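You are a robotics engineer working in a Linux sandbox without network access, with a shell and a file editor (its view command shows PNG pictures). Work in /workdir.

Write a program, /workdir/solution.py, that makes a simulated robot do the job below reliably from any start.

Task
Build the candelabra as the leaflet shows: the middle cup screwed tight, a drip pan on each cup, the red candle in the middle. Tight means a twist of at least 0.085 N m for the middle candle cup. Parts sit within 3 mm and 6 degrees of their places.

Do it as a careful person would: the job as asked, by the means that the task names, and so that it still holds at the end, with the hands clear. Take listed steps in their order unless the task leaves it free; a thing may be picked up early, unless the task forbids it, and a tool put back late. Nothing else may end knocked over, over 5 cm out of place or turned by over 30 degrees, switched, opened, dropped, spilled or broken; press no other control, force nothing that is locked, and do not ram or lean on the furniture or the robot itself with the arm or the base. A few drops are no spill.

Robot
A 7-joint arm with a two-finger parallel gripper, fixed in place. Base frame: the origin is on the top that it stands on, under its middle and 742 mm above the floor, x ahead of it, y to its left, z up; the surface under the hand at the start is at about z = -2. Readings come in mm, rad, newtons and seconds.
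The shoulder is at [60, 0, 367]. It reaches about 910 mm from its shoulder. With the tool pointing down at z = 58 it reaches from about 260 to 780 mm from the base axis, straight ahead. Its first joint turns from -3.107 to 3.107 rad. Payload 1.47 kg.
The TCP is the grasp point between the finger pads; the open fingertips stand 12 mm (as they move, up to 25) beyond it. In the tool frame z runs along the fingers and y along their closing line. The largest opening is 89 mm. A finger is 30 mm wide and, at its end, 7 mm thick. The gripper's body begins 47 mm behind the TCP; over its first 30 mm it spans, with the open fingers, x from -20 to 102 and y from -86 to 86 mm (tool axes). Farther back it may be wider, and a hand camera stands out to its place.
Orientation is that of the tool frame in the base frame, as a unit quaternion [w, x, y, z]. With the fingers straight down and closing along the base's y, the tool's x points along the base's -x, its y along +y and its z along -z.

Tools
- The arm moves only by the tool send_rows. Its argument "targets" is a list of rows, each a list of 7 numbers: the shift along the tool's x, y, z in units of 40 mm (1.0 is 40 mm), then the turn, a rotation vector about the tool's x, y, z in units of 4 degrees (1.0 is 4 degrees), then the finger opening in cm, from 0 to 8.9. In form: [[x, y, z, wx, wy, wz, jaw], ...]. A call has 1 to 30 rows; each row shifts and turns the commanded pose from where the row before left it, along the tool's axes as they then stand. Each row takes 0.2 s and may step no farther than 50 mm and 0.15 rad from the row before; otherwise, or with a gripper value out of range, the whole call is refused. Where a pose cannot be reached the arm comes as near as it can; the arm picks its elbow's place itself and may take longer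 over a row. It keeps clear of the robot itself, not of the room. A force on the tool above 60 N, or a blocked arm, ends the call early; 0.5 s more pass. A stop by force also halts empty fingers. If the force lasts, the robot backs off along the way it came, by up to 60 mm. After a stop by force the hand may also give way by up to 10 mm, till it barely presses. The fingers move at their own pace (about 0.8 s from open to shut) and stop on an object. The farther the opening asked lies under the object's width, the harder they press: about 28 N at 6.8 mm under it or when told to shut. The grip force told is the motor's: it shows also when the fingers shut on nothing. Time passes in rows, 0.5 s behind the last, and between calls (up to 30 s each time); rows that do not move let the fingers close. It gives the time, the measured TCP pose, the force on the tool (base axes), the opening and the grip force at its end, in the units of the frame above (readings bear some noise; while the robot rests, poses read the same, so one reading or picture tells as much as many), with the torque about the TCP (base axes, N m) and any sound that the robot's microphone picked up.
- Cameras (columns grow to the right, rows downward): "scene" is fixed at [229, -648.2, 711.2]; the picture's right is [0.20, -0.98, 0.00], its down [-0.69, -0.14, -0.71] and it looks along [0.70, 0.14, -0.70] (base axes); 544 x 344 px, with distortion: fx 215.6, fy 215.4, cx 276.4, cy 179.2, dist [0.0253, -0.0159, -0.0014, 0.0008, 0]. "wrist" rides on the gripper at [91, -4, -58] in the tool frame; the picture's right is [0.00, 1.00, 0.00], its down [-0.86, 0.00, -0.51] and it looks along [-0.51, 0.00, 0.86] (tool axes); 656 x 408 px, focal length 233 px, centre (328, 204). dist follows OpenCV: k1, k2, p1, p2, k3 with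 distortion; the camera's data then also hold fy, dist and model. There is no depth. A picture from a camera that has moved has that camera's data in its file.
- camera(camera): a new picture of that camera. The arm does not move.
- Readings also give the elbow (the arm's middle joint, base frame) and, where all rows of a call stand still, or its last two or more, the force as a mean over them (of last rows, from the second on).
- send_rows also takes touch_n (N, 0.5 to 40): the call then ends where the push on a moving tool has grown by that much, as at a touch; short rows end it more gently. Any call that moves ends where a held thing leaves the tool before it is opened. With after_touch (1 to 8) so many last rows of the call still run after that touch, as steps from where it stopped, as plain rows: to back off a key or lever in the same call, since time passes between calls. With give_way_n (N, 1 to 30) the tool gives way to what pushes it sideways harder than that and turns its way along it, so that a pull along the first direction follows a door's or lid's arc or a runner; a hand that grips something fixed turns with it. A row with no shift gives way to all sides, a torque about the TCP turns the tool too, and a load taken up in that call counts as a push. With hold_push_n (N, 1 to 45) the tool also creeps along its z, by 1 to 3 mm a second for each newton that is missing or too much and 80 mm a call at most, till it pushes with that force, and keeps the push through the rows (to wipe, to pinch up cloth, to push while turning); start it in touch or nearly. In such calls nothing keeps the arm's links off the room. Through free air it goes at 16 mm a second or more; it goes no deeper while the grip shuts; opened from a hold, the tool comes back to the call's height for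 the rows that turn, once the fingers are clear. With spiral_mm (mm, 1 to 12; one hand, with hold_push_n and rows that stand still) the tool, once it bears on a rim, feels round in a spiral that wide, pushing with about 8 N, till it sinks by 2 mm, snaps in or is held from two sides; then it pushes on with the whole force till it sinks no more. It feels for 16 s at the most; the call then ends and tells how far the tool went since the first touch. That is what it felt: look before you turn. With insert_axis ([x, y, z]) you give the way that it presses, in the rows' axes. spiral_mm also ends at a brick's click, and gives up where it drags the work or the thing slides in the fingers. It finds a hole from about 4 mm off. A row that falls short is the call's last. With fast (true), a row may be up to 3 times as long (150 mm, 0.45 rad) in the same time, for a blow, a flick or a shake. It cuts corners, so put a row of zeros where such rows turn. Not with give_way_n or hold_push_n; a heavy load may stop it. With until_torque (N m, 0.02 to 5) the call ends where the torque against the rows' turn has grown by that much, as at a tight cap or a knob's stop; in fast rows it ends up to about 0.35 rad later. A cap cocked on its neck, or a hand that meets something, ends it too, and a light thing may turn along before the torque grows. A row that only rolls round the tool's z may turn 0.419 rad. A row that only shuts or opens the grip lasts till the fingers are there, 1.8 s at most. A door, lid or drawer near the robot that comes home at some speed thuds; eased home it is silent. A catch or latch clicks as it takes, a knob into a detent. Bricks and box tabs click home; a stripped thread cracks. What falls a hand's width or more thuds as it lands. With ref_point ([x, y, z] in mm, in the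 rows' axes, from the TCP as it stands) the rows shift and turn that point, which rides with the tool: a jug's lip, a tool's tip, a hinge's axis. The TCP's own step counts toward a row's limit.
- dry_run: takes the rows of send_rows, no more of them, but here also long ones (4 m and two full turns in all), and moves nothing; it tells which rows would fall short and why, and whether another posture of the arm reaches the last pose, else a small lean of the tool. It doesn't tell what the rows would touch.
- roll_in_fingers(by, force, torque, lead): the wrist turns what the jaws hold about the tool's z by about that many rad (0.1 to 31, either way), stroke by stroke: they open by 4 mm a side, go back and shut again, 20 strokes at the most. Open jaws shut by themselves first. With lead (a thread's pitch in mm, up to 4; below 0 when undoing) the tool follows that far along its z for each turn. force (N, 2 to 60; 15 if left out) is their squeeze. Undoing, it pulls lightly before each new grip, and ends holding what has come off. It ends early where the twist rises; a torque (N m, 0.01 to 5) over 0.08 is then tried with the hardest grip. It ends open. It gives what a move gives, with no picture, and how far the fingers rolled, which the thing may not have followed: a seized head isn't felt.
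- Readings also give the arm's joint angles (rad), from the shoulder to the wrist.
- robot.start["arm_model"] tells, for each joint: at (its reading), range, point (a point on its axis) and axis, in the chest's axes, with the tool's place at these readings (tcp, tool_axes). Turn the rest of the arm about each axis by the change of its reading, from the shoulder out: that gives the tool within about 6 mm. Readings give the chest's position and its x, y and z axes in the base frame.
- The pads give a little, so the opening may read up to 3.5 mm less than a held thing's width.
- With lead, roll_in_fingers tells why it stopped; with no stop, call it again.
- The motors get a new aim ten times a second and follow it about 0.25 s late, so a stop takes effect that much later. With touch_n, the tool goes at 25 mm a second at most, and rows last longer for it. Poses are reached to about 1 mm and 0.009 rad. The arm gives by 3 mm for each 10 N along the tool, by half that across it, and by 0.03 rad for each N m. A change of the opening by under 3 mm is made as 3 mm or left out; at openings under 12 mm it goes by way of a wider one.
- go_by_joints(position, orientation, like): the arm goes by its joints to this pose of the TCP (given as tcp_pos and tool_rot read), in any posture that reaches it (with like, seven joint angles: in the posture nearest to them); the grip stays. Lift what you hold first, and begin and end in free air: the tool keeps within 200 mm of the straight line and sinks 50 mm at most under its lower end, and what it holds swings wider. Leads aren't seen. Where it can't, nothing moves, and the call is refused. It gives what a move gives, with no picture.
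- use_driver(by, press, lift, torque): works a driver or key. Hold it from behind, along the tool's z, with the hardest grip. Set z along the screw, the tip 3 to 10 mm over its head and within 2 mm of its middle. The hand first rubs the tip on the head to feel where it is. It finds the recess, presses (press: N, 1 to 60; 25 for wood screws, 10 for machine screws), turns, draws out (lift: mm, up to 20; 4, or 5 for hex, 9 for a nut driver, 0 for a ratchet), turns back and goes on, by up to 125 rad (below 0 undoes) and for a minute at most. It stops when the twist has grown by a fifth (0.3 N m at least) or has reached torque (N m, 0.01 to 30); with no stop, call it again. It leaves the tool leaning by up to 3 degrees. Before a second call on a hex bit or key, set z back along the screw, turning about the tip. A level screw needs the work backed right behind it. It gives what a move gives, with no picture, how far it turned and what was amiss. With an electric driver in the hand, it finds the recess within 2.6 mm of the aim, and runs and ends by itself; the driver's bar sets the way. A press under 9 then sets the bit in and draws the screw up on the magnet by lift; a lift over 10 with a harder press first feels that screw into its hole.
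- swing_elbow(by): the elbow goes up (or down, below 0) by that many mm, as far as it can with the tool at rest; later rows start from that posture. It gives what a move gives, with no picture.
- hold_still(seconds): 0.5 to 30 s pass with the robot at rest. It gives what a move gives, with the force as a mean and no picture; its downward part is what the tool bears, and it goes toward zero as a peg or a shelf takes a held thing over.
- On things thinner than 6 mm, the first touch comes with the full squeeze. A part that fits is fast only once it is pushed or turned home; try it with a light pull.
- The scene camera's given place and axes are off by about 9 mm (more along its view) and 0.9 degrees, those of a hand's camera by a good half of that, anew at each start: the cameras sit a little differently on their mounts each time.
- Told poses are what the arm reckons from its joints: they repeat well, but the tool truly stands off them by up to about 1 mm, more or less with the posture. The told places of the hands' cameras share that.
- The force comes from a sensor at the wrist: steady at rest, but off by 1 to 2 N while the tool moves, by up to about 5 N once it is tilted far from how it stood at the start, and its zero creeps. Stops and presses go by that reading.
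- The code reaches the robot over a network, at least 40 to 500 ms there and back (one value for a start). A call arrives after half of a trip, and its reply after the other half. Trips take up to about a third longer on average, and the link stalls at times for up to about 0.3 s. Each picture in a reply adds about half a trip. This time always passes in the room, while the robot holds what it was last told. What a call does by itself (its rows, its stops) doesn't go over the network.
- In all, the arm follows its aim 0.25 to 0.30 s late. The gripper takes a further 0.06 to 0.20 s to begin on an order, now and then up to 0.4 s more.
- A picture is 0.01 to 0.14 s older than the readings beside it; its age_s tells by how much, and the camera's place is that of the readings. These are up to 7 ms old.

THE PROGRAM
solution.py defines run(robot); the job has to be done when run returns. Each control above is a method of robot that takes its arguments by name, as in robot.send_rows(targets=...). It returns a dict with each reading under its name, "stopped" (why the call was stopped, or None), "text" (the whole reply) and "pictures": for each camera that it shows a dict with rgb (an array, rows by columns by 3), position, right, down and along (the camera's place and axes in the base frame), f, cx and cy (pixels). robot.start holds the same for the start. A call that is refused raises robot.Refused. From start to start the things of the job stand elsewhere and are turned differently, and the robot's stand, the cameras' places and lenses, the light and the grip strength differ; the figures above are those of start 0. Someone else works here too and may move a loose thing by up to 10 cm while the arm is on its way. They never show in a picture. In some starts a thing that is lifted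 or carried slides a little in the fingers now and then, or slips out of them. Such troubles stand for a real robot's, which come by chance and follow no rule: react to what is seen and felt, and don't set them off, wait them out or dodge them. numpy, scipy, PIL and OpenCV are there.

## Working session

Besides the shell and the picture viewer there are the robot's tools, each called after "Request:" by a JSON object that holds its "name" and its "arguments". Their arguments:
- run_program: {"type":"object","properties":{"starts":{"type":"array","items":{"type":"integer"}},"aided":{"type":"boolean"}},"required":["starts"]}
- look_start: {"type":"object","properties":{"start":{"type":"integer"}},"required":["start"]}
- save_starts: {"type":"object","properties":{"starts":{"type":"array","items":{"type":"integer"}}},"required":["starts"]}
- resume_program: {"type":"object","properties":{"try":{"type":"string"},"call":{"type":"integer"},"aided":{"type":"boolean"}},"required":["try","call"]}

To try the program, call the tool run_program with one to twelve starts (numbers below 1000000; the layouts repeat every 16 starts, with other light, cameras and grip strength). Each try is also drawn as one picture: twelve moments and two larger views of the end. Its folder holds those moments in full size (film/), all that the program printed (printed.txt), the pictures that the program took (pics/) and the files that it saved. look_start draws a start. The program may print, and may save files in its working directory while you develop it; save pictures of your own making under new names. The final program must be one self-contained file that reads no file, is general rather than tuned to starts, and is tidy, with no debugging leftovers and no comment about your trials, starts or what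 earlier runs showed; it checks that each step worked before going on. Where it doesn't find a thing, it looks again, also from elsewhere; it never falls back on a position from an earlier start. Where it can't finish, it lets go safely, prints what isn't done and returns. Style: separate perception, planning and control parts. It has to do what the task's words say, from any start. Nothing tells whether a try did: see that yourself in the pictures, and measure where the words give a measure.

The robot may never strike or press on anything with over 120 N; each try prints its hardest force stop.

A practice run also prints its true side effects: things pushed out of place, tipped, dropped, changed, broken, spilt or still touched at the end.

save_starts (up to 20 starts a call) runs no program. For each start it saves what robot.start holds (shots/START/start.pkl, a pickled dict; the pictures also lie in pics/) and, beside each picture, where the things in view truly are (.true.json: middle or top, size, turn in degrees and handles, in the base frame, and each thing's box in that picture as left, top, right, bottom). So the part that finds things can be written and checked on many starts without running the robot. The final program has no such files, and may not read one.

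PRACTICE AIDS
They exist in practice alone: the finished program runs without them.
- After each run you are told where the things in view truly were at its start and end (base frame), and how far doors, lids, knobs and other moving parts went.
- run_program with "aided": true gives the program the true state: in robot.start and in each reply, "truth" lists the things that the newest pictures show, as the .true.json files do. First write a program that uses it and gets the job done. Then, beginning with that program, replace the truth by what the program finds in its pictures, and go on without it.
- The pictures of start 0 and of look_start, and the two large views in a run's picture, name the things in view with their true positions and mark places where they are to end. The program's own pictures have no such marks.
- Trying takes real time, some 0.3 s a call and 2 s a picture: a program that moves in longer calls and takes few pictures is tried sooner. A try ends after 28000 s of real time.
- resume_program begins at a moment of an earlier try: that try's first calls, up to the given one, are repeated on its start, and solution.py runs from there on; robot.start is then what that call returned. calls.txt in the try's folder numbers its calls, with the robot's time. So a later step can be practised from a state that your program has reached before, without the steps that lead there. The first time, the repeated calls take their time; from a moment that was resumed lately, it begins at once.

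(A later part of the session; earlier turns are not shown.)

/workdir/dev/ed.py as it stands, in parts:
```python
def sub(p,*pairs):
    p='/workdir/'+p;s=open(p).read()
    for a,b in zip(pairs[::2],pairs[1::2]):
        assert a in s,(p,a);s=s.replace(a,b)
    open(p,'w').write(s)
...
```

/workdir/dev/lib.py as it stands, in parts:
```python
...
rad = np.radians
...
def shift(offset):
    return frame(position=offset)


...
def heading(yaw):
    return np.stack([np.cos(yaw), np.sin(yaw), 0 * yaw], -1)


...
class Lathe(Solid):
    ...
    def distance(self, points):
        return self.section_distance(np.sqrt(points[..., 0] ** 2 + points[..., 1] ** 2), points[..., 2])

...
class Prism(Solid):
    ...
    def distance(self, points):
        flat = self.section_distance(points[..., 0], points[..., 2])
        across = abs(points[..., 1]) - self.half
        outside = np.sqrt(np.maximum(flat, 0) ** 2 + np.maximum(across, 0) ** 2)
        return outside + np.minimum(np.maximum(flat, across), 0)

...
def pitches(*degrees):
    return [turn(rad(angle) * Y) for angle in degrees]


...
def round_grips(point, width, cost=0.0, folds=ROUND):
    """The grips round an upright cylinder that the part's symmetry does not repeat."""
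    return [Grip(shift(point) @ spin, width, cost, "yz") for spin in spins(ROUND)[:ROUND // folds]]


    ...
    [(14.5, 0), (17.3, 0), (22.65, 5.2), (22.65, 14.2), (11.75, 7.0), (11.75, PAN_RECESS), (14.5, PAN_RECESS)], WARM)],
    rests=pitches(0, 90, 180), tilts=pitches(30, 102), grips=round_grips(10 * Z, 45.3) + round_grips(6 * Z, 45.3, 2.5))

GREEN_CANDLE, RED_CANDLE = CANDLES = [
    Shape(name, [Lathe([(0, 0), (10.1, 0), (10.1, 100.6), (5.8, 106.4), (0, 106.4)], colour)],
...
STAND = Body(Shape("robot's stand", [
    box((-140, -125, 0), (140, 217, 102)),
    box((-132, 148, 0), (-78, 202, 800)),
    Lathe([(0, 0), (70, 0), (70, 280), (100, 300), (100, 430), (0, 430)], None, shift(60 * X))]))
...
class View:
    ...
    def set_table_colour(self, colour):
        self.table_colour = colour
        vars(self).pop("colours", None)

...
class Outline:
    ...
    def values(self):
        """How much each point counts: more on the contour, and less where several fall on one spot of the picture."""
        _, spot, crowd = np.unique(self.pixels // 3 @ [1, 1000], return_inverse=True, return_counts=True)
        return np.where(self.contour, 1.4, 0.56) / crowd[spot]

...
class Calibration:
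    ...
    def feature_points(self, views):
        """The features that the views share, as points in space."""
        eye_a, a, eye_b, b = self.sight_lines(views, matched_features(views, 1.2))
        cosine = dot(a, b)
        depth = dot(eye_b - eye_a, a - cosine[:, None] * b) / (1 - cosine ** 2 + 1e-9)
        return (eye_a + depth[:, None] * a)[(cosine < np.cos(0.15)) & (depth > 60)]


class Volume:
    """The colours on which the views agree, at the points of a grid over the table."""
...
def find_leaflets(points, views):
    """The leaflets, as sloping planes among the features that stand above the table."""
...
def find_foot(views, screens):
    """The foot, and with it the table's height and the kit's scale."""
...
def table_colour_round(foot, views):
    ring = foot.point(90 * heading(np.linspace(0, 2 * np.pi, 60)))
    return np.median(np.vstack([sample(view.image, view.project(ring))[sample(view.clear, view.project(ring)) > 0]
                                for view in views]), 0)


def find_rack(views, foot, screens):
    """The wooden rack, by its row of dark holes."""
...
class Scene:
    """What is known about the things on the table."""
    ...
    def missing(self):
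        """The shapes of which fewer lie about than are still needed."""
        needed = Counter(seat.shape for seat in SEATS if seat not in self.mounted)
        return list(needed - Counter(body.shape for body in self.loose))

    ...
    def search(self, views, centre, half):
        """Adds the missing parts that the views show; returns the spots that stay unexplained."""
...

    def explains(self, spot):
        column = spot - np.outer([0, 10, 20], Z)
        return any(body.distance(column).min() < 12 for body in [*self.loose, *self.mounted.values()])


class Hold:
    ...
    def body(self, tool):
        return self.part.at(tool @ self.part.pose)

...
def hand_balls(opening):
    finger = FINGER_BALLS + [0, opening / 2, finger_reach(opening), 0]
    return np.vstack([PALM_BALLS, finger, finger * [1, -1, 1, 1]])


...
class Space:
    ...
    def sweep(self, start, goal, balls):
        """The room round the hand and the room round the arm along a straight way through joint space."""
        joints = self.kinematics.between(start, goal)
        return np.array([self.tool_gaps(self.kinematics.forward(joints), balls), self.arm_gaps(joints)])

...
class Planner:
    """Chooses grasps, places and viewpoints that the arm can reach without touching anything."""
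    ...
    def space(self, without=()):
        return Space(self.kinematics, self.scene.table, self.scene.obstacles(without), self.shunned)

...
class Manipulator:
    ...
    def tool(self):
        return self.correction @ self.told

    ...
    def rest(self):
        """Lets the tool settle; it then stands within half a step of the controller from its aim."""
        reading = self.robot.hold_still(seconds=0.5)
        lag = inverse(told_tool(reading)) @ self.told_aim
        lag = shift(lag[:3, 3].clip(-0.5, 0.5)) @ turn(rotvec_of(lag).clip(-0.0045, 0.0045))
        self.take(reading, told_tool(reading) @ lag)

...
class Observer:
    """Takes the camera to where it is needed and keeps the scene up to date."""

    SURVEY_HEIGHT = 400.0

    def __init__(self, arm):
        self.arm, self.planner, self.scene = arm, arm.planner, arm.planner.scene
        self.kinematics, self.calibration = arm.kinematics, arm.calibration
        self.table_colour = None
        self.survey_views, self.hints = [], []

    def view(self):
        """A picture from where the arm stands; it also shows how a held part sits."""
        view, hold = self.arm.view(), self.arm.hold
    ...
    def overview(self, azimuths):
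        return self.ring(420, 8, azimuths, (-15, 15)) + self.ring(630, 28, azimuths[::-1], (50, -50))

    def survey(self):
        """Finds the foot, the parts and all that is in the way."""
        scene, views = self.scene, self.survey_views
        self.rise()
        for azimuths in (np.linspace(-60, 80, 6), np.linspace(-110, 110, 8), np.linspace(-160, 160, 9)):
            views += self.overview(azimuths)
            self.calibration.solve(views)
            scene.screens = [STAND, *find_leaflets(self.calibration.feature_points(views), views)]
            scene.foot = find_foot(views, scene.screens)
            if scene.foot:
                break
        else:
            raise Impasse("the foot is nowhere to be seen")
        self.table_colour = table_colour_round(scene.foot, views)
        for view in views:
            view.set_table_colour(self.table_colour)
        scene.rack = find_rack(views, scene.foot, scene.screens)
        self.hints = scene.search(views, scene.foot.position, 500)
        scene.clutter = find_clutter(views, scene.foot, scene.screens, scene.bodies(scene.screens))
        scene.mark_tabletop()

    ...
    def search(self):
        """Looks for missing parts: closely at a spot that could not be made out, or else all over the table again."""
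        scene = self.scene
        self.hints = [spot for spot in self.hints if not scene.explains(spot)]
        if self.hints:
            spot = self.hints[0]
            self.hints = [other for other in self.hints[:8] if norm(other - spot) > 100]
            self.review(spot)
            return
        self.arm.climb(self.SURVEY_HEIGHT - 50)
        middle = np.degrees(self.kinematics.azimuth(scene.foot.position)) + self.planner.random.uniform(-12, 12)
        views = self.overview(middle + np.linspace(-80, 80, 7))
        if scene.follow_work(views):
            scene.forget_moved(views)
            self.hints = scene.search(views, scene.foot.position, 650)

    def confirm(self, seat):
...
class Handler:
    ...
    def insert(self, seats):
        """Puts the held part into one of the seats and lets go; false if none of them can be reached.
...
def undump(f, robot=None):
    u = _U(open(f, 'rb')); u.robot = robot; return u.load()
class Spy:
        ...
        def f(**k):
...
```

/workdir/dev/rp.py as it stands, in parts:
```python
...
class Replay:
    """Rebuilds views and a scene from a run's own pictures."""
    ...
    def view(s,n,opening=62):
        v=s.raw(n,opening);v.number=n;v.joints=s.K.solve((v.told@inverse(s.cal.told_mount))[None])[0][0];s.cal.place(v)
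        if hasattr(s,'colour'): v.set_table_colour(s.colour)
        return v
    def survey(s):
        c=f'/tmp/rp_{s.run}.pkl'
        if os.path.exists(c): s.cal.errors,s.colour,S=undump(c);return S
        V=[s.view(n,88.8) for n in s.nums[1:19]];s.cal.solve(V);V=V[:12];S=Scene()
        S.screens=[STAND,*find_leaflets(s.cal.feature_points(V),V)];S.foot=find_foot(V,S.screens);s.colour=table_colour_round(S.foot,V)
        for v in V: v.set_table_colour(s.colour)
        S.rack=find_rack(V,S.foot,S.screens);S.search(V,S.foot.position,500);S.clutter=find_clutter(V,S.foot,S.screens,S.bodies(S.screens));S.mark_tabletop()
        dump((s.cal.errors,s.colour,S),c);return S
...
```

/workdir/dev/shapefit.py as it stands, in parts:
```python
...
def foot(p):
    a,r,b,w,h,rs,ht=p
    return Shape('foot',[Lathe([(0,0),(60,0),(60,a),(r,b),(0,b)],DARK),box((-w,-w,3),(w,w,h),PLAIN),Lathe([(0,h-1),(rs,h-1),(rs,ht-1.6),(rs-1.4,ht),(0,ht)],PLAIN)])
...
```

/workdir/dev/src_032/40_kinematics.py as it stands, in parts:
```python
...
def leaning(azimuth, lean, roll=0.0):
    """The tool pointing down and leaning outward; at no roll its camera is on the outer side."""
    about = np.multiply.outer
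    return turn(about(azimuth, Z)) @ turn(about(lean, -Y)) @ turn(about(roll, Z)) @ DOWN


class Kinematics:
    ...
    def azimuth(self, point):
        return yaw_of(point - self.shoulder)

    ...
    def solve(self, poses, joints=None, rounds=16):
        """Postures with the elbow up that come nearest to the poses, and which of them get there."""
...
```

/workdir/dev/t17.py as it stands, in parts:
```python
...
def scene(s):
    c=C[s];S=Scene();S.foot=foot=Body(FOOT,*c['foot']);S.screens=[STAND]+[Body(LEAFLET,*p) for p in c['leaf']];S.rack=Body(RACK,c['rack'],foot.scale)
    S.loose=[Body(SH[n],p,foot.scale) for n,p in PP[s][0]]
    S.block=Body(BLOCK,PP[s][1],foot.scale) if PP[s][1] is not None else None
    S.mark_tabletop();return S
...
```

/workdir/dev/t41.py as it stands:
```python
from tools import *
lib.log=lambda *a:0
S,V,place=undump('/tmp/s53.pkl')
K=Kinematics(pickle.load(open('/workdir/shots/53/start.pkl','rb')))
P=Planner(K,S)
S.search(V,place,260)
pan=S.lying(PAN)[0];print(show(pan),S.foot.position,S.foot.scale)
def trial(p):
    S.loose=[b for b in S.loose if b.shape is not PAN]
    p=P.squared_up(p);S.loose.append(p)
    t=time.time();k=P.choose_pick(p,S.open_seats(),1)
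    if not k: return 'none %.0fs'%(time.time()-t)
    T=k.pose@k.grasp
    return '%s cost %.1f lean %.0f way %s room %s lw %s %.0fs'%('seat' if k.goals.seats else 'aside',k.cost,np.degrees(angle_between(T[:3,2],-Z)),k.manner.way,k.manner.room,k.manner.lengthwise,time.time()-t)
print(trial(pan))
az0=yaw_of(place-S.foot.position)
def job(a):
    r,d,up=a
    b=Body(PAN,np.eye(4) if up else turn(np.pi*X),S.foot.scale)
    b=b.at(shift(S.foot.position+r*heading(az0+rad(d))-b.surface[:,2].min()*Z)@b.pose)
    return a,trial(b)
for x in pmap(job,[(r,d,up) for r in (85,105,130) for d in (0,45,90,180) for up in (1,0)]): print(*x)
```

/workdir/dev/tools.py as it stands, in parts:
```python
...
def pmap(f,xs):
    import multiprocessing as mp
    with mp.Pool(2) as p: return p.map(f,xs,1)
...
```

```bash
cd /workdir && python3 - <<'E'
import sys;sys.path.insert(0,'dev')
from ed import *
sub('src/22_parts.py','''    rests=pitches(0, 90, 180), tilts=pitches(30, 102), grips=round_grips(10 * Z, 45.3) + round_grips(6 * Z, 45.3, 2.5))
''','''    rests=pitches(0, 90, 180), tilts=pitches(30, 102),
    grips=round_grips(10 * Z, 45.3) + round_grips(6 * Z, 45.3, 2.5) + round_grips(4.5 * Z, 45.3, 4))
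''')
E
dev/build.sh dev/lib.py dev/debug.py; cd dev; sed -i 's/for r in (85,105,130) for d in (0,45,90,180)/for r in (45,60,82,95) for d in (0,20,45,90,135,180)/; s/-b.surface\[:,2\].min()\*Z)/+((12 if r<50 else 9 if r<70 else 0)-b.surface[:,2].min())*Z)/' t41.py; timeout 570 python3 t41.py
```

```text
<drip pan [403.44 500.28  -2.15] s=0.959 tilt=179.0 yaw=-152.1 > [392.42 394.14  -8.7 ] 0.9586780629952274
aside cost 19.5 lean 61 way [-46.71   3.65  37.48] room 16.0 lw False 5s
(45, 0, 1) none 24s
(45, 0, 0) none 14s
(45, 20, 1) aside cost 14.7 lean 70 way [-46.55   5.31  37.48] room 16.0 lw False 8s
(45, 20, 0) aside cost 20.3 lean 70 way [-46.55   5.31  37.48] room 16.0 lw False 6s
(45, 45, 1) none 25s
(45, 45, 0) none 15s
(45, 90, 1) none 26s
(45, 90, 0) none 16s
(45, 135, 1) none 25s
(45, 135, 0) none 16s
(45, 180, 1) none 26s
(45, 180, 0) none 16s
(60, 0, 1) none 19s
(60, 0, 0) none 12s
(60, 20, 1) aside cost 11.0 lean 50 way [-46.64   4.4   37.48] room 16.0 lw False 7s
(60, 20, 0) aside cost 18.0 lean 50 way [-46.64   4.4   37.48] room 16.0 lw False 5s
(60, 45, 1) aside cost 13.3 lean 60 way [ 0.  0. 60.] room 16.0 lw False 7s
(60, 45, 0) aside cost 17.8 lean 50 way [ 0.  0. 60.] room 16.0 lw False 6s
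(60, 90, 1) aside cost 12.8 lean 60 way [-54.53   3.84  43.73] room 16.0 lw False 16s
(60, 90, 0) aside cost 20.4 lean 60 way [-46.74   3.29  37.48] room 16.0 lw False 10s
(60, 135, 1) aside cost 13.9 lean 40 way [-28.97 -36.82  37.48] room 16.0 lw False 17s
(60, 135, 0) none 13s
(60, 180, 1) none 21s
(60, 180, 0) none 13s
(82, 0, 1) aside cost 10.6 lean 40 way [-46.58   5.    37.48] room 16.0 lw False 5s
(82, 0, 0) aside cost 27.2 lean 40 way [-46.58   5.    37.48] room 16.0 lw False 5s
(82, 20, 1) aside cost 9.6 lean 30 way [-46.75   3.13  37.48] room 16.0 lw False 6s
(82, 20, 0) aside cost 19.5 lean 60 way [-46.75   3.13  37.48] room 16.0 lw False 5s
(82, 45, 1) seat cost 3.9 lean 30 way [ 0.  0. 60.] room 16.0 lw False 0s
(82, 45, 0) aside cost 19.2 lean 60 way [ 0.  0. 60.] room 16.0 lw False 5s
(82, 90, 1) aside cost 14.7 lean 70 way [-24.57 -39.89  37.48] room 16.0 lw False 5s
(82, 90, 0) none 6s
(82, 135, 1) none 8s
(82, 135, 0) none 6s
(82, 180, 1) aside cost 15.4 lean 70 way [-33.37 -32.89  37.48] room 16.0 lw False 5s
(82, 180, 0) none 6s
(95, 0, 1) aside cost 11.5 lean 50 way [-46.63   4.56  37.48] room 16.0 lw False 5s
(95, 0, 0) aside cost 19.3 lean 60 way [-46.63   4.56  37.48] room 16.0 lw False 5s
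(95, 20, 1) aside cost 12.3 lean 60 way [-25.48 -39.32  37.48] room 16.0 lw False 5s
(95, 20, 0) aside cost 19.8 lean 60 way [-25.48 -39.32  37.48] room 16.0 lw False 5s
(95, 45, 1) seat cost 2.8 lean 10 way [ 0.  0. 60.] room 16.0 lw False 0s
(95, 45, 0) aside cost 19.3 lean 60 way [ 0.  0. 60.] room 16.0 lw False 5s
(95, 90, 1) aside cost 14.7 lean 70 way [-23.55 -40.5   37.48] room 16.0 lw False 5s
(95, 90, 0) none 6s
(95, 135, 1) aside cost 10.1 lean 30 way [-28.08 -37.5   37.48] room 16.0 lw False 7s
(95, 135, 0) aside cost 65.0 lean 30 way [-28.08 -37.5   37.48] room 16.0 lw False 6s
(95, 180, 1) aside cost 15.0 lean 70 way [-33.93 -32.31  37.48] room 16.0 lw False 5s
(95, 180, 0) none 6s
```

```bash
cd /workdir && cat dev/pm.py; cat runs/032_start51/printed.txt runs/032_start54/printed.txt; ls runs/032_start51/pics/*_wrist.png | wc -l; ls runs/032_start54/pics/*_wrist.png | wc -l; ls runs/032_start50/pics/*_wrist.png | wc -l; ls runs/032_start51 runs/032_start51/film; tail -n 2 runs/032_start5[0-4]/calls.txt | cut -c1-150
```

```text
import sys,cv2,numpy as np,glob,os,json
# usage: pm.py run from to [step] : montage of the program's own pictures
r,a,b=sys.argv[1],int(sys.argv[2]),int(sys.argv[3]);st=int(sys.argv[4]) if len(sys.argv)>4 else 1
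fs=sorted((int(os.path.basename(f).split('_')[0]),f) for f in glob.glob(f'/workdir/runs/{r}/pics/*_wrist.png'))
fs=[x for x in fs if a<=x[0]<=b][::st];n=len(fs);c=2 if n<=4 else 3 if n<=9 else 4 if n<=20 else 6;w=min(1600//c,656);h=w*408//656;ims=[]
for k,f in fs:
    im=cv2.resize((255*(cv2.imread(f)/255.)**.75).astype(np.uint8),(w,h),interpolation=cv2.INTER_AREA);cv2.putText(im,str(k),(4,16),0,.6,(255,0,255),2);ims.append(im)
ims+=[ims[0]*0]*(-n%c);cv2.imwrite('/workdir/dev/a.png',np.vstack([np.hstack(ims[i:i+c]) for i in range(0,len(ims),c)]));print(n)
Trying again: the middle cup was moved.
Trying again: the drip pan on the first arm does not sit in its place.
Trying again: there is no way to take the drip pan.
The candelabra is built, and each part was seen to sit in its place.
Trying again: the drip pan on the first arm does not sit in its place.
The candelabra is built, and each part was seen to sit in its place.
429
292
271
runs/032_start51:
calls.txt
film
film.png
pics
printed.txt
solution.py

runs/032_start51/film:
00_0s.png
01_109s.png
02_194s.png
03_383s.png
04_595s.png
05_1015s.png
06_1276s.png
07_1752s.png
08_2187s.png
09_3015s.png
10_3554s.png
11_4021s.png
==> runs/032_start50/calls.txt <==
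1238 2260.7 s camera
1239 2268.6 s go_by_joints

==> runs/032_start51/calls.txt <==
1916 4013.2 s camera
1917 4021.2 s go_by_joints

==> runs/032_start52/calls.txt <==
1257 2520.5 s camera
1258 2528.6 s go_by_joints

==> runs/032_start53/calls.txt <==
1229 2837.4 s send_rows
1230 2839.2 s send_rows

==> runs/032_start54/calls.txt <==
1328 2441.2 s camera
1329 2449.1 s go_by_joints
```

```bash
cd /workdir; ls runs/032_start51/pics/*_wrist.png | sed 's/.*pics\///; s/_.*//' | sort -n | tail -n 220 | tr '\n' ' '; python3 dev/pm.py 032_start51 1050 1900 4
```

```text
1048 1053 1057 1062 1067 1072 1078 1083 1088 1093 1097 1100 1103 1108 1113 1120 1124 1128 1133 1138 1141 1144 1147 1150 1153 1156 1159 1162 1165 1168 1171 1174 1178 1184 1189 1194 1199 1204 1209 1214 1220 1224 1228 1233 1238 1243 1248 1253 1258 1264 1269 1274 1279 1284 1287 1290 1293 1296 1299 1302 1305 1308 1311 1314 1317 1320 1323 1330 1335 1340 1344 1349 1354 1359 1364 1367 1370 1374 1379 1382 1386 1391 1396 1401 1406 1410 1414 1419 1423 1427 1433 1439 1442 1445 1448 1451 1454 1457 1460 1463 1466 1469 1472 1475 1478 1483 1487 1492 1498 1503 1508 1513 1518 1522 1525 1529 1534 1539 1544 1548 1553 1559 1564 1569 1574 1580 1583 1586 1589 1592 1595 1598 1601 1604 1607 1610 1613 1616 1619 1625 1630 1637 1642 1649 1652 1657 1663 1672 1677 1684 1687 1692 1697 1700 1704 1711 1715 1718 1721 1724 1728 1732 1737 1743 1746 1751 1756 1759 1764 1769 1772 1776 1781 1787 1790 1795 1800 1803 1808 1813 1816 1820 1825 1832 1835 1841 1846 1849 1854 1862 1867 1872 1877 1884 1887 1892 1897 1900 1906 1912 1917 1920 1923 1926 1929 1932 1936 1941 1948 1951 1956 1961 1964 1969 1974 1977 1980 1984 1989 1995 50
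```

View /workdir/dev/a.png

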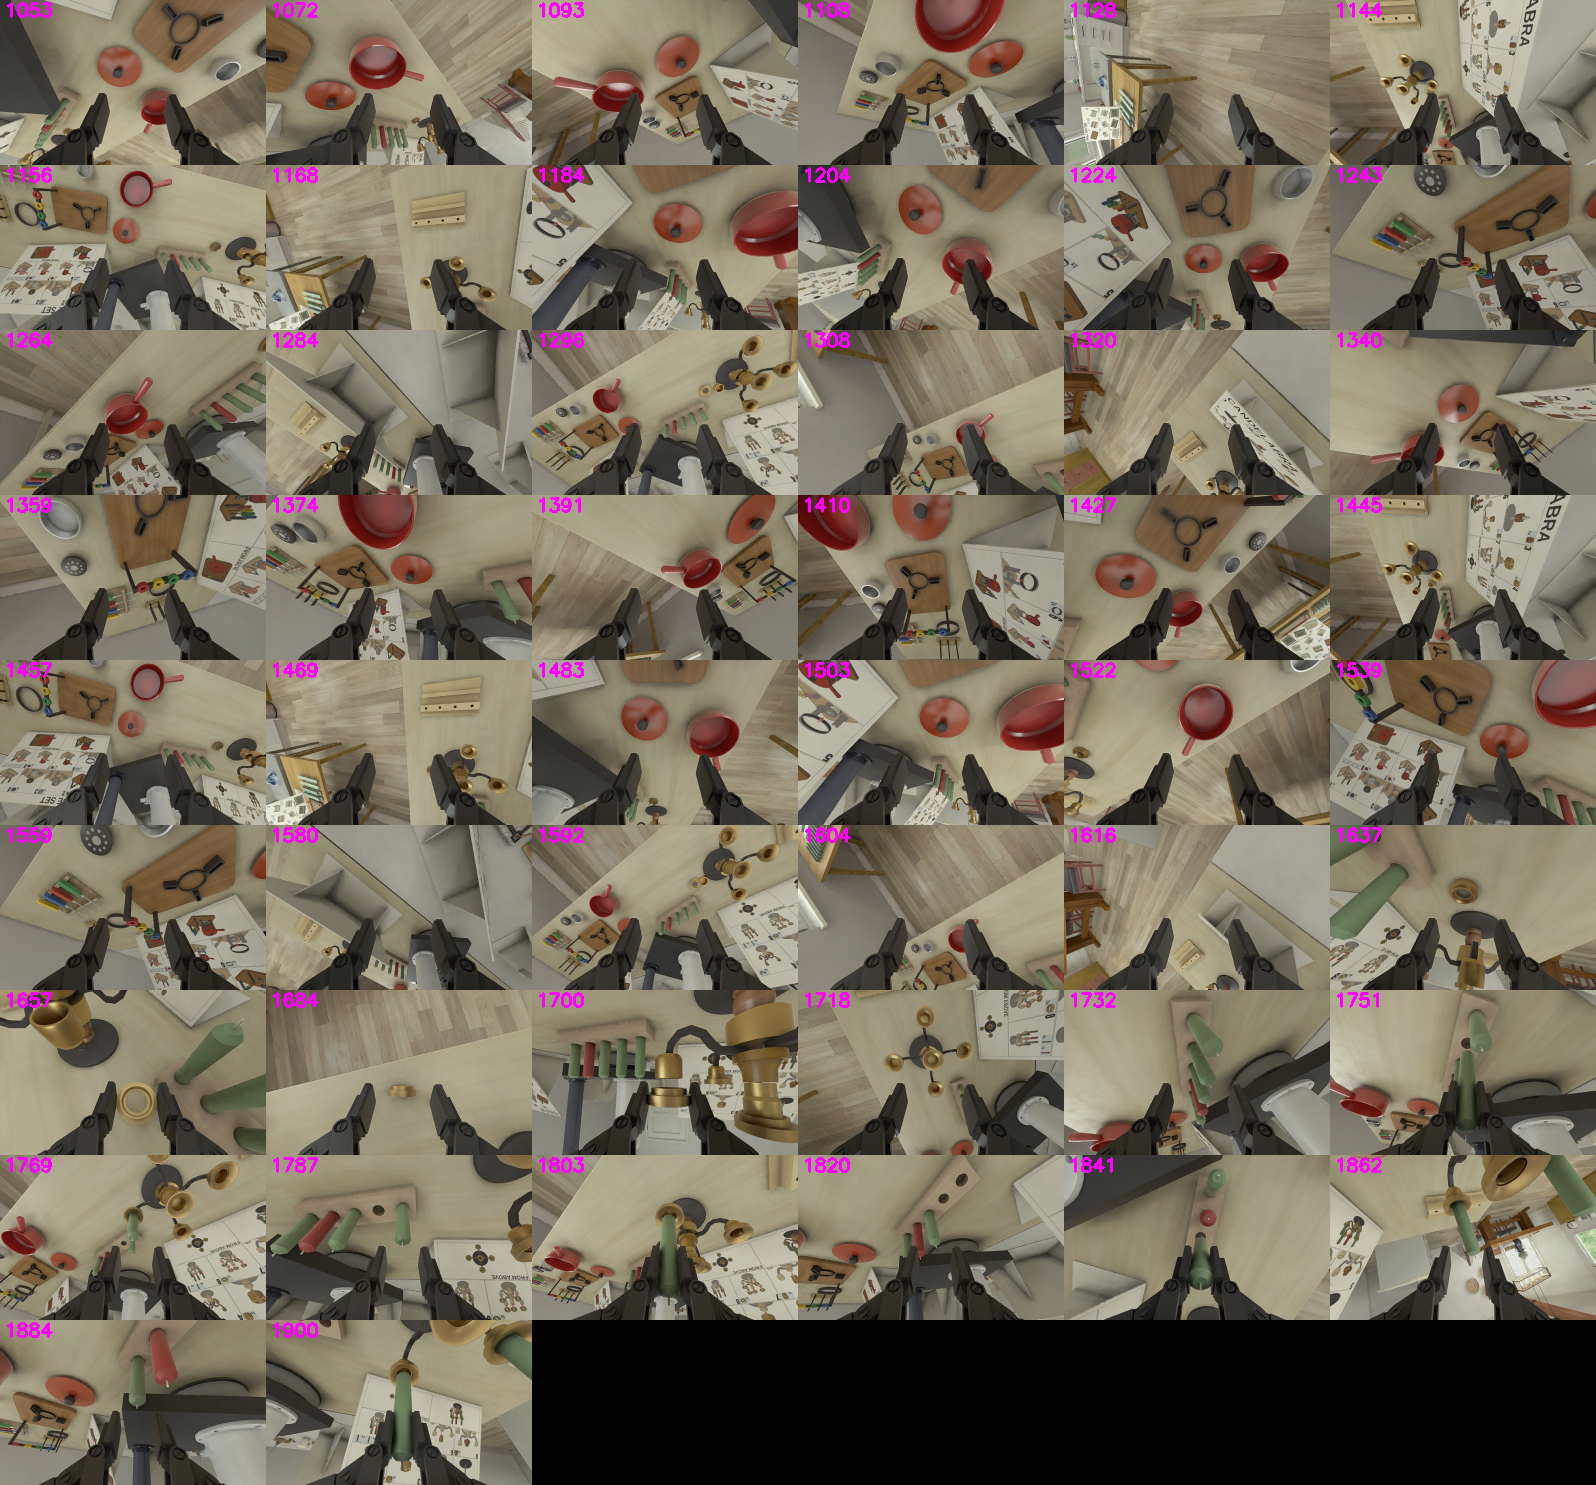

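```bash
cd /workdir && cat src/40_kinematics.py; tail -n 100 runs/032_start53/calls.txt | awk '{printf "%s:%s:%s  ",$1,$2,$4} END {print ""}' | sed 's/go_by_joints/J/g; s/send_rows/R/g; s/hold_still/H/g; s/camera/C/g'; cd dev; cat > t42.py <<'E'
from rp import *
R=Replay('032_start53');R.survey()
S,V,place=undump('/tmp/s53.pkl');K=R.K;P=Planner(K,S);sp=P.space()
for n in R.nums[-12:]:
    v=R.view(n);print(n,v.tool[:3,3],np.degrees(K.azimuth(v.tool[:3,3])).round(),v.joints,sp.sweep(v.joints,v.joints,hand_balls(62)).T[0])
for radius,lean,roll in ((420,8,15),(630,28,50)):
    out=[]
    for az in range(-170,171,10):
        pose=shift(K.shoulder*[1,1,0]+radius*heading(rad(az))+400*Z)@leaning(rad(az),rad(lean),rad(roll));q=K.solve(pose[None])[0][0]
        out.append('%d:%d/%d'%(az,*sp.sweep(q,q,hand_balls(62)).T[0]))
    print(' '.join(out))
E
timeout 300 python3 t42.py
```

```text
# =====================================================================================
# Planning
# =====================================================================================

DOWN = turn(np.pi * X)


def leaning(azimuth, lean, roll=0.0):
    """The tool pointing down and leaning outward; at no roll its camera is on the outer side."""
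    about = np.multiply.outer
    return turn(about(azimuth, Z)) @ turn(about(lean, -Y)) @ turn(about(roll, Z)) @ DOWN


class Kinematics:
    """The arm's forward and inverse kinematics, for many postures at once."""

    LEVER = 200.0
    STRAIGHTEST_ELBOW = 0.56

    def __init__(self, start):
        model = start["arm_model"]
        chest = frame(np.array(start["chest axes"]).T, start["chest position"])
        self.at = np.array(model["at"])
        self.low, self.high = (np.array(model["range"]) + [0.08, -0.08]).T
        self.low[3] = self.STRAIGHTEST_ELBOW
        self.points = apply(chest, np.array(model["point"]))
        self.axes = unit(np.array(model["axis"]) @ chest[:3, :3].T)
        _, tool_y, tool_z = np.array(model["tool_axes"])
        self.tool = chest @ axes_frame(tool_y, tool_z, model["tcp"])
        self.shoulder = self.points[0]
        self.skews = np.cross(np.eye(3), self.axes[:, None])

    def azimuth(self, point):
        return yaw_of(point - self.shoulder)

    def radius(self, point):
        return norm((point - self.shoulder)[..., :2], axis=-1)

    def within_reach(self, tools):
        """Whether the wrist, which can circle the tool's axis, can be within an arm's length of the shoulder."""
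        wrist = apply(inverse(self.tool), self.points[5])
        to_shoulder = self.shoulder - tools[..., :3, 3]
        along = dot(to_shoulder, tools[..., :3, 2])
        across = np.sqrt(abs(dot(to_shoulder, to_shoulder) - along ** 2))
        length = norm(self.points[[0, 5]] - self.points[3], axis=1).sum()
        return np.hypot(along - wrist[2], across - norm(wrist[:2])) < length - 2

    def links(self, joints):
        """How each link has moved from the model's posture: (7, postures, 4, 4)."""
        moved, result = np.eye(4), []
        for angle, skew, point in zip((joints - self.at).T, self.skews, self.points):
            angle = angle[:, None, None]
            rotation = np.eye(3) + np.sin(angle) * skew + (1 - np.cos(angle)) * (skew @ skew)
            moved = moved @ frame(rotation, point - rotation @ point)
            result.append(moved)
        return np.array(result)

    def forward(self, joints):
        return self.links(joints)[-1] @ self.tool

    @staticmethod
    def between(start, goal):
        """Postures along a straight way through joint space, some 15 mm of the hand's way apart."""
        return np.linspace(start, goal, 2 + int(abs(goal - start) @ [50, 50, 30, 30, 20, 20, 8]))

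    def jacobians(self, links):
        axes = np.einsum("jnab,jb->nja", links[..., :3, :3], self.axes)
        points = np.einsum("jnab,jb->nja", links[..., :3, :], np.c_[self.points, np.ones(7)])
        tcp = (links[-1] @ self.tool)[:, None, :3, 3]
        return np.swapaxes(np.concatenate([np.cross(axes, tcp - points) / self.LEVER, axes], 2), 1, 2)

    def first_guess(self, poses):
        flange = poses[:, :3, 3] - 250 * poses[:, :3, 2]
        joints = np.tile([0, 0.3, 0, 1.8, 0, 0.8, 0], (len(poses), 1))
        joints[:, 0] = self.azimuth(flange)
        rest = inverse(self.forward(joints)) @ poses
        joints[:, 6] = np.arctan2(rest[:, 1, 0] - rest[:, 0, 1], rest[:, 0, 0] + rest[:, 1, 1])
        return joints

    def solve(self, poses, joints=None, rounds=16):
        """Postures with the elbow up that come nearest to the poses, and which of them get there."""
        joints = self.first_guess(poses) if joints is None else np.broadcast_to(joints, (len(poses), 7))
        for number in range(rounds):
            links = self.links(joints)
            tool, jacobian = links[-1] @ self.tool, self.jacobians(links)
            error = np.c_[(poses - tool)[:, :3, 3] / self.LEVER,
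                          np.cross(tool[:, :3, :3], poses[:, :3, :3], axis=1).sum(2) / 2]
            drift = -joints * [0, 0, 0.5, 0, 0.05, 0, 0] * (number < rounds - 5)
            damping = (2e-4 + 0.05 * dot(error, error))[:, None, None] * np.eye(6)
            mobility = jacobian @ np.swapaxes(jacobian, 1, 2) + damping
            effort = np.linalg.solve(mobility, error[..., None] - jacobian @ drift[..., None])
            step = drift + (jacobian * effort).sum(1)
            joints = joints + step / np.maximum(abs(step).max(1, keepdims=True) / 0.5, 1)
            joints[:, 6] = wrap(joints[:, 6])
            joints[:, :6] = joints[:, :6].clip(self.low[:6], self.high[:6])
        return joints, (norm(error, axis=1) < 2e-3) & (abs(joints[:, 6]) < self.high[6])

    def strain(self, joints):
        """How awkward the postures are: near a joint's end, near to losing a direction of motion, or elbow out."""
        weakest = np.linalg.svd(self.jacobians(self.links(joints)), compute_uv=False)[:, -1]
        room = np.minimum(joints - self.low, self.high - joints)
        twisted = abs(joints) @ [0, 0, 1.5, 0, 0.05, 0, 0.05]
        return ramp(weakest, 0.3, 0.05) ** 2 + (ramp(room, 0.3, 0) ** 2).sum(1) + twisted

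    def balls(self, joints):
        """Balls that enclose the elbow, the forearm and the wrist: their centres and radii."""
        links = self.links(joints)
        across = np.array([[-1], [0], [1]])
        elbow = self.points[3] + 35 * across * self.axes[3]
        forearm = self.points[4] - np.outer(np.arange(40, 341, 30), self.axes[4])
        wrist = self.points[5] + 45 * across * self.axes[5]
        centres = np.hstack([apply_each(links[3], np.vstack([elbow, forearm])), apply_each(links[4], wrist)])
        return centres, np.repeat([62, 50, 50], [len(elbow), len(forearm), len(wrist)])
1131:2529.7:J  1132:2531.1:H  1133:2531.5:C  1134:2538.9:R  1135:2546.3:R  1136:2573.2:R  1137:2575.1:R  1138:2577.3:R  1139:2579.2:R  1140:2581.6:J  1141:2583.6:J  1142:2586.6:J  1143:2588.7:J  1144:2590.2:H  1145:2590.6:C  1146:2593.4:J  1147:2594.8:H  1148:2595.2:C  1149:2597.1:J  1150:2598.5:H  1151:2598.9:C  1152:2601.7:J  1153:2603.1:H  1154:2603.5:C  1155:2605.4:J  1156:2606.8:H  1157:2607.1:C  1158:2609.9:J  1159:2611.2:H  1160:2611.7:C  1161:2613.8:J  1162:2615.5:J  1163:2621.8:R  1164:2623.3:H  1165:2623.7:C  1166:2628.1:R  1167:2654.1:R  1168:2655.9:R  1169:2658.3:R  1170:2660.6:R  1171:2663.0:J  1172:2665.1:J  1173:2667.2:J  1174:2669.6:J  1175:2670.9:H  1176:2671.3:C  1177:2673.3:J  1178:2674.7:H  1179:2675.1:C  1180:2677.9:J  1181:2679.3:H  1182:2679.7:C  1183:2681.7:J  1184:2683.1:H  1185:2683.6:C  1186:2686.3:J  1187:2687.8:H  1188:2688.2:C  1189:2690.1:J  1190:2691.5:H  1191:2691.9:C  1192:2694.7:J  1193:2696.1:H  1194:2696.5:C  1195:2703.7:R  1196:2711.1:R  1197:2718.1:R  1198:2744.0:R  1199:2745.7:R  1200:2747.9:R  1201:2749.6:R  1202:2752.0:J  1203:2754.9:J  1204:2756.9:J  1205:2759.2:J  1206:2760.5:H  1207:2761.0:C  1208:2763.0:J  1209:2764.4:H  1210:2764.8:C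  1211:2767.5:J  1212:2769.0:H  1213:2769.4:C  1214:2771.4:J  1215:2772.8:H  1216:2773.2:C  1217:2775.4:J  1218:2776.8:H  1219:2777.3:C  1220:2779.2:J  1221:2780.6:H  1222:2781.0:C  1223:2783.8:J  1224:2788.5:R  1225:2793.0:R  1226:2800.8:R  1227:2833.4:R  1228:2835.2:R  1229:2837.4:R  1230:2839.2:R  
1274 [474.96 -62.82 399.89] -9.0 [-0.15 -0.31  0.    2.18 -0.    1.13 -0.26] [25. 25.]
1277 [459.36 128.98 399.63] 18.0 [ 0.31 -0.31  0.    2.18 -0.    1.13  0.26] [25. 25.]
1280 [358.25 294.58 399.84] 45.0 [ 0.78 -0.31  0.    2.18 -0.    1.13 -0.26] [25. 25.]
1283 [194.61 397.37 399.82] 71.0 [ 1.24 -0.31 -0.    2.18  0.    1.13  0.26] [25. 25.]
1286 [  2.05 415.22 399.63] 98.0 [ 1.71 -0.31 -0.    2.18  0.    1.13 -0.27] [25. 25.]
1289 [-178.17  344.88  399.61] 125.0 [ 2.18 -0.31 -0.    2.19  0.    1.13  0.26] [ 25.  -50.5]
1314 [ 458.31 -130.55  399.61] -18.0 [-0.32 -0.31  0.    2.19 -0.    1.13  0.26] [25. 25.]
1317 [474.65  62.44 399.56] 9.0 [ 0.15 -0.31  0.    2.19 -0.    1.13 -0.26] [25. 25.]
1320 [403.15 241.14 399.43] 35.0 [ 0.61 -0.31 -0.    2.19  0.    1.13  0.26] [25. 25.]
1323 [258.65 368.81 399.8 ] 62.0 [ 1.08 -0.31 -0.    2.18  0.    1.14 -0.26] [25. 25.]
1326 [ 71.65 419.21 399.42] 88.0 [ 1.54 -0.31  0.    2.18 -0.    1.13  0.26] [25. 25.]
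1329 [-118.13  379.29  399.78] 115.0 [ 2.01 -0.31 -0.    2.18  0.    1.13 -0.26] [ 25.   -10.57]
-170:25/25 -160:25/25 -150:25/25 -140:25/25 -130:25/25 -120:25/25 -110:25/25 -100:25/25 -90:25/25 -80:25/25 -70:25/25 -60:25/25 -50:25/25 -40:25/25 -30:25/25 -20:25/25 -10:25/25 0:25/25 10:25/25 20:25/25 30:25/25 40:25/25 50:25/25 60:25/25 70:25/25 80:25/25 90:25/25 100:25/25 110:25/11 120:25/-31 130:25/-65 140:25/-55 150:25/-18 160:25/24 170:25/25
-170:25/25 -160:25/25 -150:25/25 -140:25/25 -130:25/25 -120:25/25 -110:25/25 -100:25/25 -90:25/25 -80:25/25 -70:25/25 -60:25/25 -50:25/25 -40:25/25 -30:25/25 -20:25/25 -10:25/25 0:25/25 10:25/25 20:25/25 30:25/25 40:25/25 50:25/25 60:25/25 70:25/25 80:25/25 90:25/25 100:25/25 110:25/11 120:25/-30 130:25/-64 140:25/-55 150:25/-17 160:25/24 170:25/25
```

```bash
cd /workdir && python3 - <<'E'
import sys;sys.path.insert(0,'dev')
from ed import *
sub('src/52_observer.py','''    SURVEY_HEIGHT = 400.0
''','''    SURVEY_HEIGHT = 400.0
    LEFTMOST = 100.0  # the azimuth, in degrees, beyond which the arm comes near the post on its stand
''',
'''        for azimuths in (np.linspace(-60, 80, 6), np.linspace(-110, 110, 8), np.linspace(-160, 160, 9)):
            views += self.overview(azimuths)
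''','''        for arc in ((-60, 80, 6), (-110, self.LEFTMOST, 8), (-160, self.LEFTMOST, 9)):
            views += self.overview(np.linspace(*arc))
''',
'''        views = self.overview(middle + np.linspace(-80, 80, 7))
''','''        views = self.overview(np.linspace(middle - 80, min(middle + 80, self.LEFTMOST), 7))
''',
'''            self.hints = scene.search(views, scene.foot.position, 650)
''','''            self.hints = [spot for spot in scene.search(views, scene.foot.position, 650) if not scene.cluttered(spot)]
''')
sub('src/36_scene.py','''    def explains(self, spot):
''','''    def cluttered(self, spot):
        return any(body.distance(spot[None])[0] < 15 for body in self.clutter)

    def explains(self, spot):
''')
E
dev/build.sh dev/lib.py dev/debug.py; cat dev/t17.py | head -30; cd dev; cat > t43.py <<'E'
from tools import *
lib.log=lambda *a:0
new=Volume.peaks
def old(self, values, least, apart):
    top, level = values.max(2), values.argmax(2)
    rows, columns = np.nonzero((top > least) & (top == ndimage.maximum_filter(top, int(2 * apart / self.cell) | 1)))
    order = np.argsort(-top[rows, columns])
    return self.points[rows, columns, level[rows, columns]][order]
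import glob
def job(run):
    fs=sorted(glob.glob(run+'/v/state*.pkl'),key=lambda f:int(f.split('state')[-1][:-4]))
    return run,len(fs),len(glob.glob(run+'/v/*.pkl')),fs[:2]
print(job('/workdir/runs/031_start26'))
E
timeout 100 python3 t43.py; cat debug.py | head -90
```

```text
from tools import *
C=pickle.load(open('cal.pkl','rb'));PP=pickle.load(open('parts.pkl','rb'))
SH={s.name:s for s in (COLUMN,HUB,ARM,COLLAR,CUP,PAN,*CANDLES)}
def scene(s):
    c=C[s];S=Scene();S.foot=foot=Body(FOOT,*c['foot']);S.screens=[STAND]+[Body(LEAFLET,*p) for p in c['leaf']];S.rack=Body(RACK,c['rack'],foot.scale)
    S.loose=[Body(SH[n],p,foot.scale) for n,p in PP[s][0]]
    S.block=Body(BLOCK,PP[s][1],foot.scale) if PP[s][1] is not None else None
    S.mark_tabletop();return S
def one(s):
    S=scene(s);V=views(s)[:11];k=3.2
    xs=np.arange(-100,1100,k);ys=np.arange(750,-750,-k);G=np.stack([*np.meshgrid(xs,ys),np.full((len(ys),len(xs)),S.table)],-1)
    acc=np.zeros(G.shape);W=np.zeros(G.shape[:2])
    for v in V:
        p=v.project(G).astype(np.float32);m=cv2.remap(v.uncovered(S.screens),p[...,0],p[...,1],0)*(1e3/norm(G-v.eye,axis=-1))**8
        acc+=cv2.remap(v.rgb,p[...,0],p[...,1],1)*m[...,None];W+=m
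    im=np.ascontiguousarray((acc/(W[...,None]+1e-9)).astype(np.uint8)[...,::-1])
    px=lambda P:np.c_[(P[:,0]+100)/k,(750-P[:,1])/k].astype(np.int32)
    cv2.polylines(im,[cv2.convexHull(px(S.tabletop.points))],True,(255,0,0))
    for b in S.screens: cv2.polylines(im,[cv2.convexHull(px(b.surface))],True,(0,0,255))
    cv2.putText(im,str(s),(5,20),0,.7,(0,255,255),2);return im
if __name__=='__main__':
    sheet(pmap(one,STARTS),5)
('/workdir/runs/031_start26', 68, 315, ['/workdir/runs/031_start26/v/state39.pkl', '/workdir/runs/031_start26/v/state70.pkl'])
# ---------------- development hooks ----------------
import pickle, time, os, sys, traceback, io
np.set_printoptions(suppress=True, linewidth=200, precision=2)
_LOG = None
def log(*a):
    global _LOG
    _LOG = _LOG or open('log.txt', 'w')
    print(f'[{D.calls}]', *a, file=_LOG, flush=True)
class D:
    calls = 0; truth = []; views = 0; t0 = time.time(); last = None
_STATIC = [FOOT, COLUMN, HUB, ARM, COLLAR, CUP, PAN, *CANDLES, BLOCK, RACK, LEAFLET, STAND, *SEATS]
_STATIC += [g for s in _STATIC[:9] for g in s.grips]
class _P(pickle.Pickler):
    def persistent_id(s, o):
        if isinstance(o, Spy): return 'robot'
        if isinstance(o, (Shape, Seat, Body, Grip)):
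            for i, x in enumerate(_STATIC):
                if x is o: return str(i)
    def reducer_override(s, o):
        if type(o).__name__ in globals() and globals()[type(o).__name__] is type(o) and type(o).__module__ == Body.__module__:
            d = {k: v for k, v in vars(o).items() if k not in ('image', 'colours', 'clear', 'features', 'surface', 'distance_table')}
            if 'known_grasps' in d: d['known_grasps'] = {}
            return eval, (f'__new_{type(o).__name__}',), d
        return NotImplemented
class _U(pickle.Unpickler):
    robot = None
    def persistent_load(s, i): return s.robot if i == 'robot' else _STATIC[int(i)]
    def find_class(s, m, n):
        if n == 'eval': return lambda name: object.__new__(globals()[name[6:]])
        return super().find_class(m, n)
def dump(o, f):
    with open(f, 'wb') as h: _P(h).dump(o)
def undump(f, robot=None):
    u = _U(open(f, 'rb')); u.robot = robot; return u.load()
class Spy:
    def __init__(s, r): s.r = r; s.start = r.start; s.Refused = r.Refused; D.truth = r.start.get('truth', [])
    def __getattr__(s, n):
        def f(**k):
            try: o = getattr(s.r, n)(**k)
            except s.Refused as e: log('REFUSED', n, e); raise
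            D.calls += 1
            if n == 'camera': D.truth = o.get('truth', []); return o
            x = ''
            if n == 'go_by_joints': x = f"dq={abs(np.array(k['like']) - o['joint angles']).max():.2f} dp={norm(np.array(k['position']) - o['tcp_pos']):.1f}"
            elif n == 'send_rows': x = f"n={len(k['targets'])} sum={np.sum(k['targets'], 0)[:3] * 40} { {a: b for a, b in k.items() if a != 'targets'} or ''}"
            elif n != 'hold_still': x = str(k)
            extra = {a: b for a, b in o.items() if a[:4] not in ('join', 'mean', 'stop') and a not in ('stopped', 'text', 'clock', 'tcp_pos', 'tool_rot', 'ft_force', 'torque', 'gripper_width', 'gripper_force', 'joint angles', 'elbow', 'pictures', 'truth', 'chest position', 'chest axes')}
            log('   ', n[:4], x, f"t={o['clock']:.0f} p={np.array(o['tcp_pos'])} F={np.array(o['ft_force'])} w={o['gripper_width']} Tz={o['torque'][2]}", (o['stopped'] or '').replace('the force on the tool changed by as much as was asked; the commanded pose now lies on the row', 'TOUCH')[:150], extra or '', o['text'] if n == 'roll_in_fingers' or 'spiral_mm' in k else '')
            return o
        return f
def vs_truth(b):
    if not D.truth: return ''
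    t = min(D.truth, key=lambda t: norm(b.middle - t['centre']))
    return f"| {t['name']} err={b.middle - t['centre']} tilt={t['tilt']} yaw={t['yaw']}" if norm(b.middle - t['centre']) < 30 else ''
def show(o):
    if isinstance(o, Body): return f"<{o.shape.name} {o.middle} s={o.scale:.3f} tilt={np.degrees(angle_between(o.axis, Z)):.1f} yaw={np.degrees(yaw_of(o.pose[:3, 0])):.1f} {vs_truth(o)}>"
    if isinstance(o, Seat): return o.name
    if isinstance(o, View): return f'v{o.number}'
    if isinstance(o, Goals): return f'goals{len(o.poses)}'
    if isinstance(o, Pick): return f"Pick(cost={o.cost:.1f} grip={o.grip.place[:3, 3]} at={o.grasp[:3, 3]} z={o.grasp[:3, 2]} x={o.grasp[:3, 0]} way={o.manner.way} room={o.manner.room} {o.manner.lengthwise} {'seat' if o.goals.seats else 'table'})"
    if isinstance(o, (list, tuple)): return '[' + ' '.join(map(show, o)) + ']'
    if isinstance(o, np.ndarray) and o.shape == (4, 4): return f'P{o[:3, 3]}'
    if isinstance(o, np.ndarray) and o.size > 8: return '~'
    if isinstance(o, float): return f'{o:.2f}'
    return str(o)
def trace(cls, *names, after=None, args=True):
    for n in names:
        if not hasattr(cls, n): continue
        def w(s, *a, _f=getattr(cls, n), _n=n, **k):
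            t = time.process_time()
            try: r = _f(s, *a, **k)
            except Setback as e: log(_n, 'SETBACK', e); raise
            t = time.process_time() - t
            log(_n, show(a) if args else '', '->', show(r), after(s, *a) if after else '', f'cpu={t:.1f}' if t > 1 else '')
            return r
        setattr(cls, n, w)
def _view(s, _f=Observer.view):
    v = _f(s); v.number = D.views; D.views += 1; D.last = v
    os.makedirs('v', exist_ok=True); dump((v, s.scene, s.arm.hold, D.truth), f'v/{v.number}.pkl'); log('view', v.number)
    return v
Observer.view = _view
trace(Scene, 'update', 'find_work', 'forget_moved')
trace(Scene, 'search', after=lambda s, *a: f'missing={[x.name for x in s.missing()]}', args=False)
trace(Scene, 'follow_work', 'measure_work', after=lambda s, *a: show(s.foot))
trace(Scene, 'follow_seat', after=lambda s, seat, *a: show(s.seat_pose(seat)))
def _over(s, seat, views, *a, _f=Scene.part_over):
    p = _f(s, seat, views, *a)
    if p:
        q = p.at(s.seat_pose(seat)); log('SEAT', seat.name, len(views), f'share={Agreement(p, views, s.near(p.middle, [s.mounted.get(seat)])).share:.2f} misfit={s.misfit(seat, p):.2f} off={(p.middle - q.middle) @ q.pose[:3, :3]} deg={np.degrees(angle_between(p.axis, q.axis)):.1f}', vs_truth(p))
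    else: log('SEAT', seat.name, len(views), None)
```

Request:
{"name": "save_starts", "arguments": {"starts": [41,42,43,45,47,48,49,50,52,54]}}

```text
shots/41: start.pkl, pics/000_scene.true.json, pics/000_wrist.true.json
shots/42: start.pkl, pics/000_scene.true.json, pics/000_wrist.true.json
shots/43: start.pkl, pics/000_scene.true.json, pics/000_wrist.true.json
shots/45: start.pkl, pics/000_scene.true.json, pics/000_wrist.true.json
shots/47: start.pkl, pics/000_scene.true.json, pics/000_wrist.true.json
shots/48: start.pkl, pics/000_scene.true.json, pics/000_wrist.true.json
shots/49: start.pkl, pics/000_scene.true.json, pics/000_wrist.true.json
shots/50: start.pkl, pics/000_scene.true.json, pics/000_wrist.true.json
shots/52: start.pkl, pics/000_scene.true.json, pics/000_wrist.true.json
shots/54: start.pkl, pics/000_scene.true.json, pics/000_wrist.true.json
```

```bash
cd /workdir/dev; cat > t43.py <<'E'
from rp import *
new=Volume.peaks
def old(self, values, least, apart):
    top, level = values.max(2), values.argmax(2)
    rows, columns = np.nonzero((top > least) & (top == ndimage.maximum_filter(top, int(2 * apart / self.cell) | 1)))
    order = np.argsort(-top[rows, columns])
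    return self.points[rows, columns, level[rows, columns]][order]
def job(n):
    s=Replay(f'032_start{n}')
    V=[s.view(n,88.8) for n in s.nums[1:13]];s.cal.solve(V);S=Scene()
    S.screens=[STAND,*find_leaflets(s.cal.feature_points(V),V)];S.foot=find_foot(V,S.screens);s.colour=table_colour_round(S.foot,V)
    for v in V: v.set_table_colour(s.colour)
    S.rack=find_rack(V,S.foot,S.screens);out=[n,bool(S.rack)]
    for f in (old,new):
        Volume.peaks=f;S.loose=[];S.block=None
        h=S.search(V,S.foot.position,500);out.append((len(S.loose),[x.name for x in S.missing()],len(h),bool(S.block)))
    return out
for x in pmap(job,[41,42,43,45,47,48,49,50,51,52,53,54]): print(*x)
E
timeout 575 python3 t43.py
```

```text
41 True (18, [], 8, True) (18, [], 8, True)
42 True (16, ['drip pan'], 6, True) (16, ['drip pan'], 6, True)
43 True (18, [], 5, True) (18, [], 5, True)
45 True (18, [], 4, True) (18, [], 4, True)
47 True (18, [], 10, True) (18, [], 11, True)
48 True (18, [], 7, True) (18, [], 7, True)
49 True (18, [], 6, True) (18, [], 7, True)
50 True (18, [], 6, True) (18, [], 6, True)
51 True (18, [], 10, True) (18, [], 12, True)
52 True (18, [], 6, True) (18, [], 6, True)
53 True (18, [], 12, True) (18, [], 13, True)
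54 True (17, ['middle cup'], 15, True) (17, ['middle cup'], 17, True)
```

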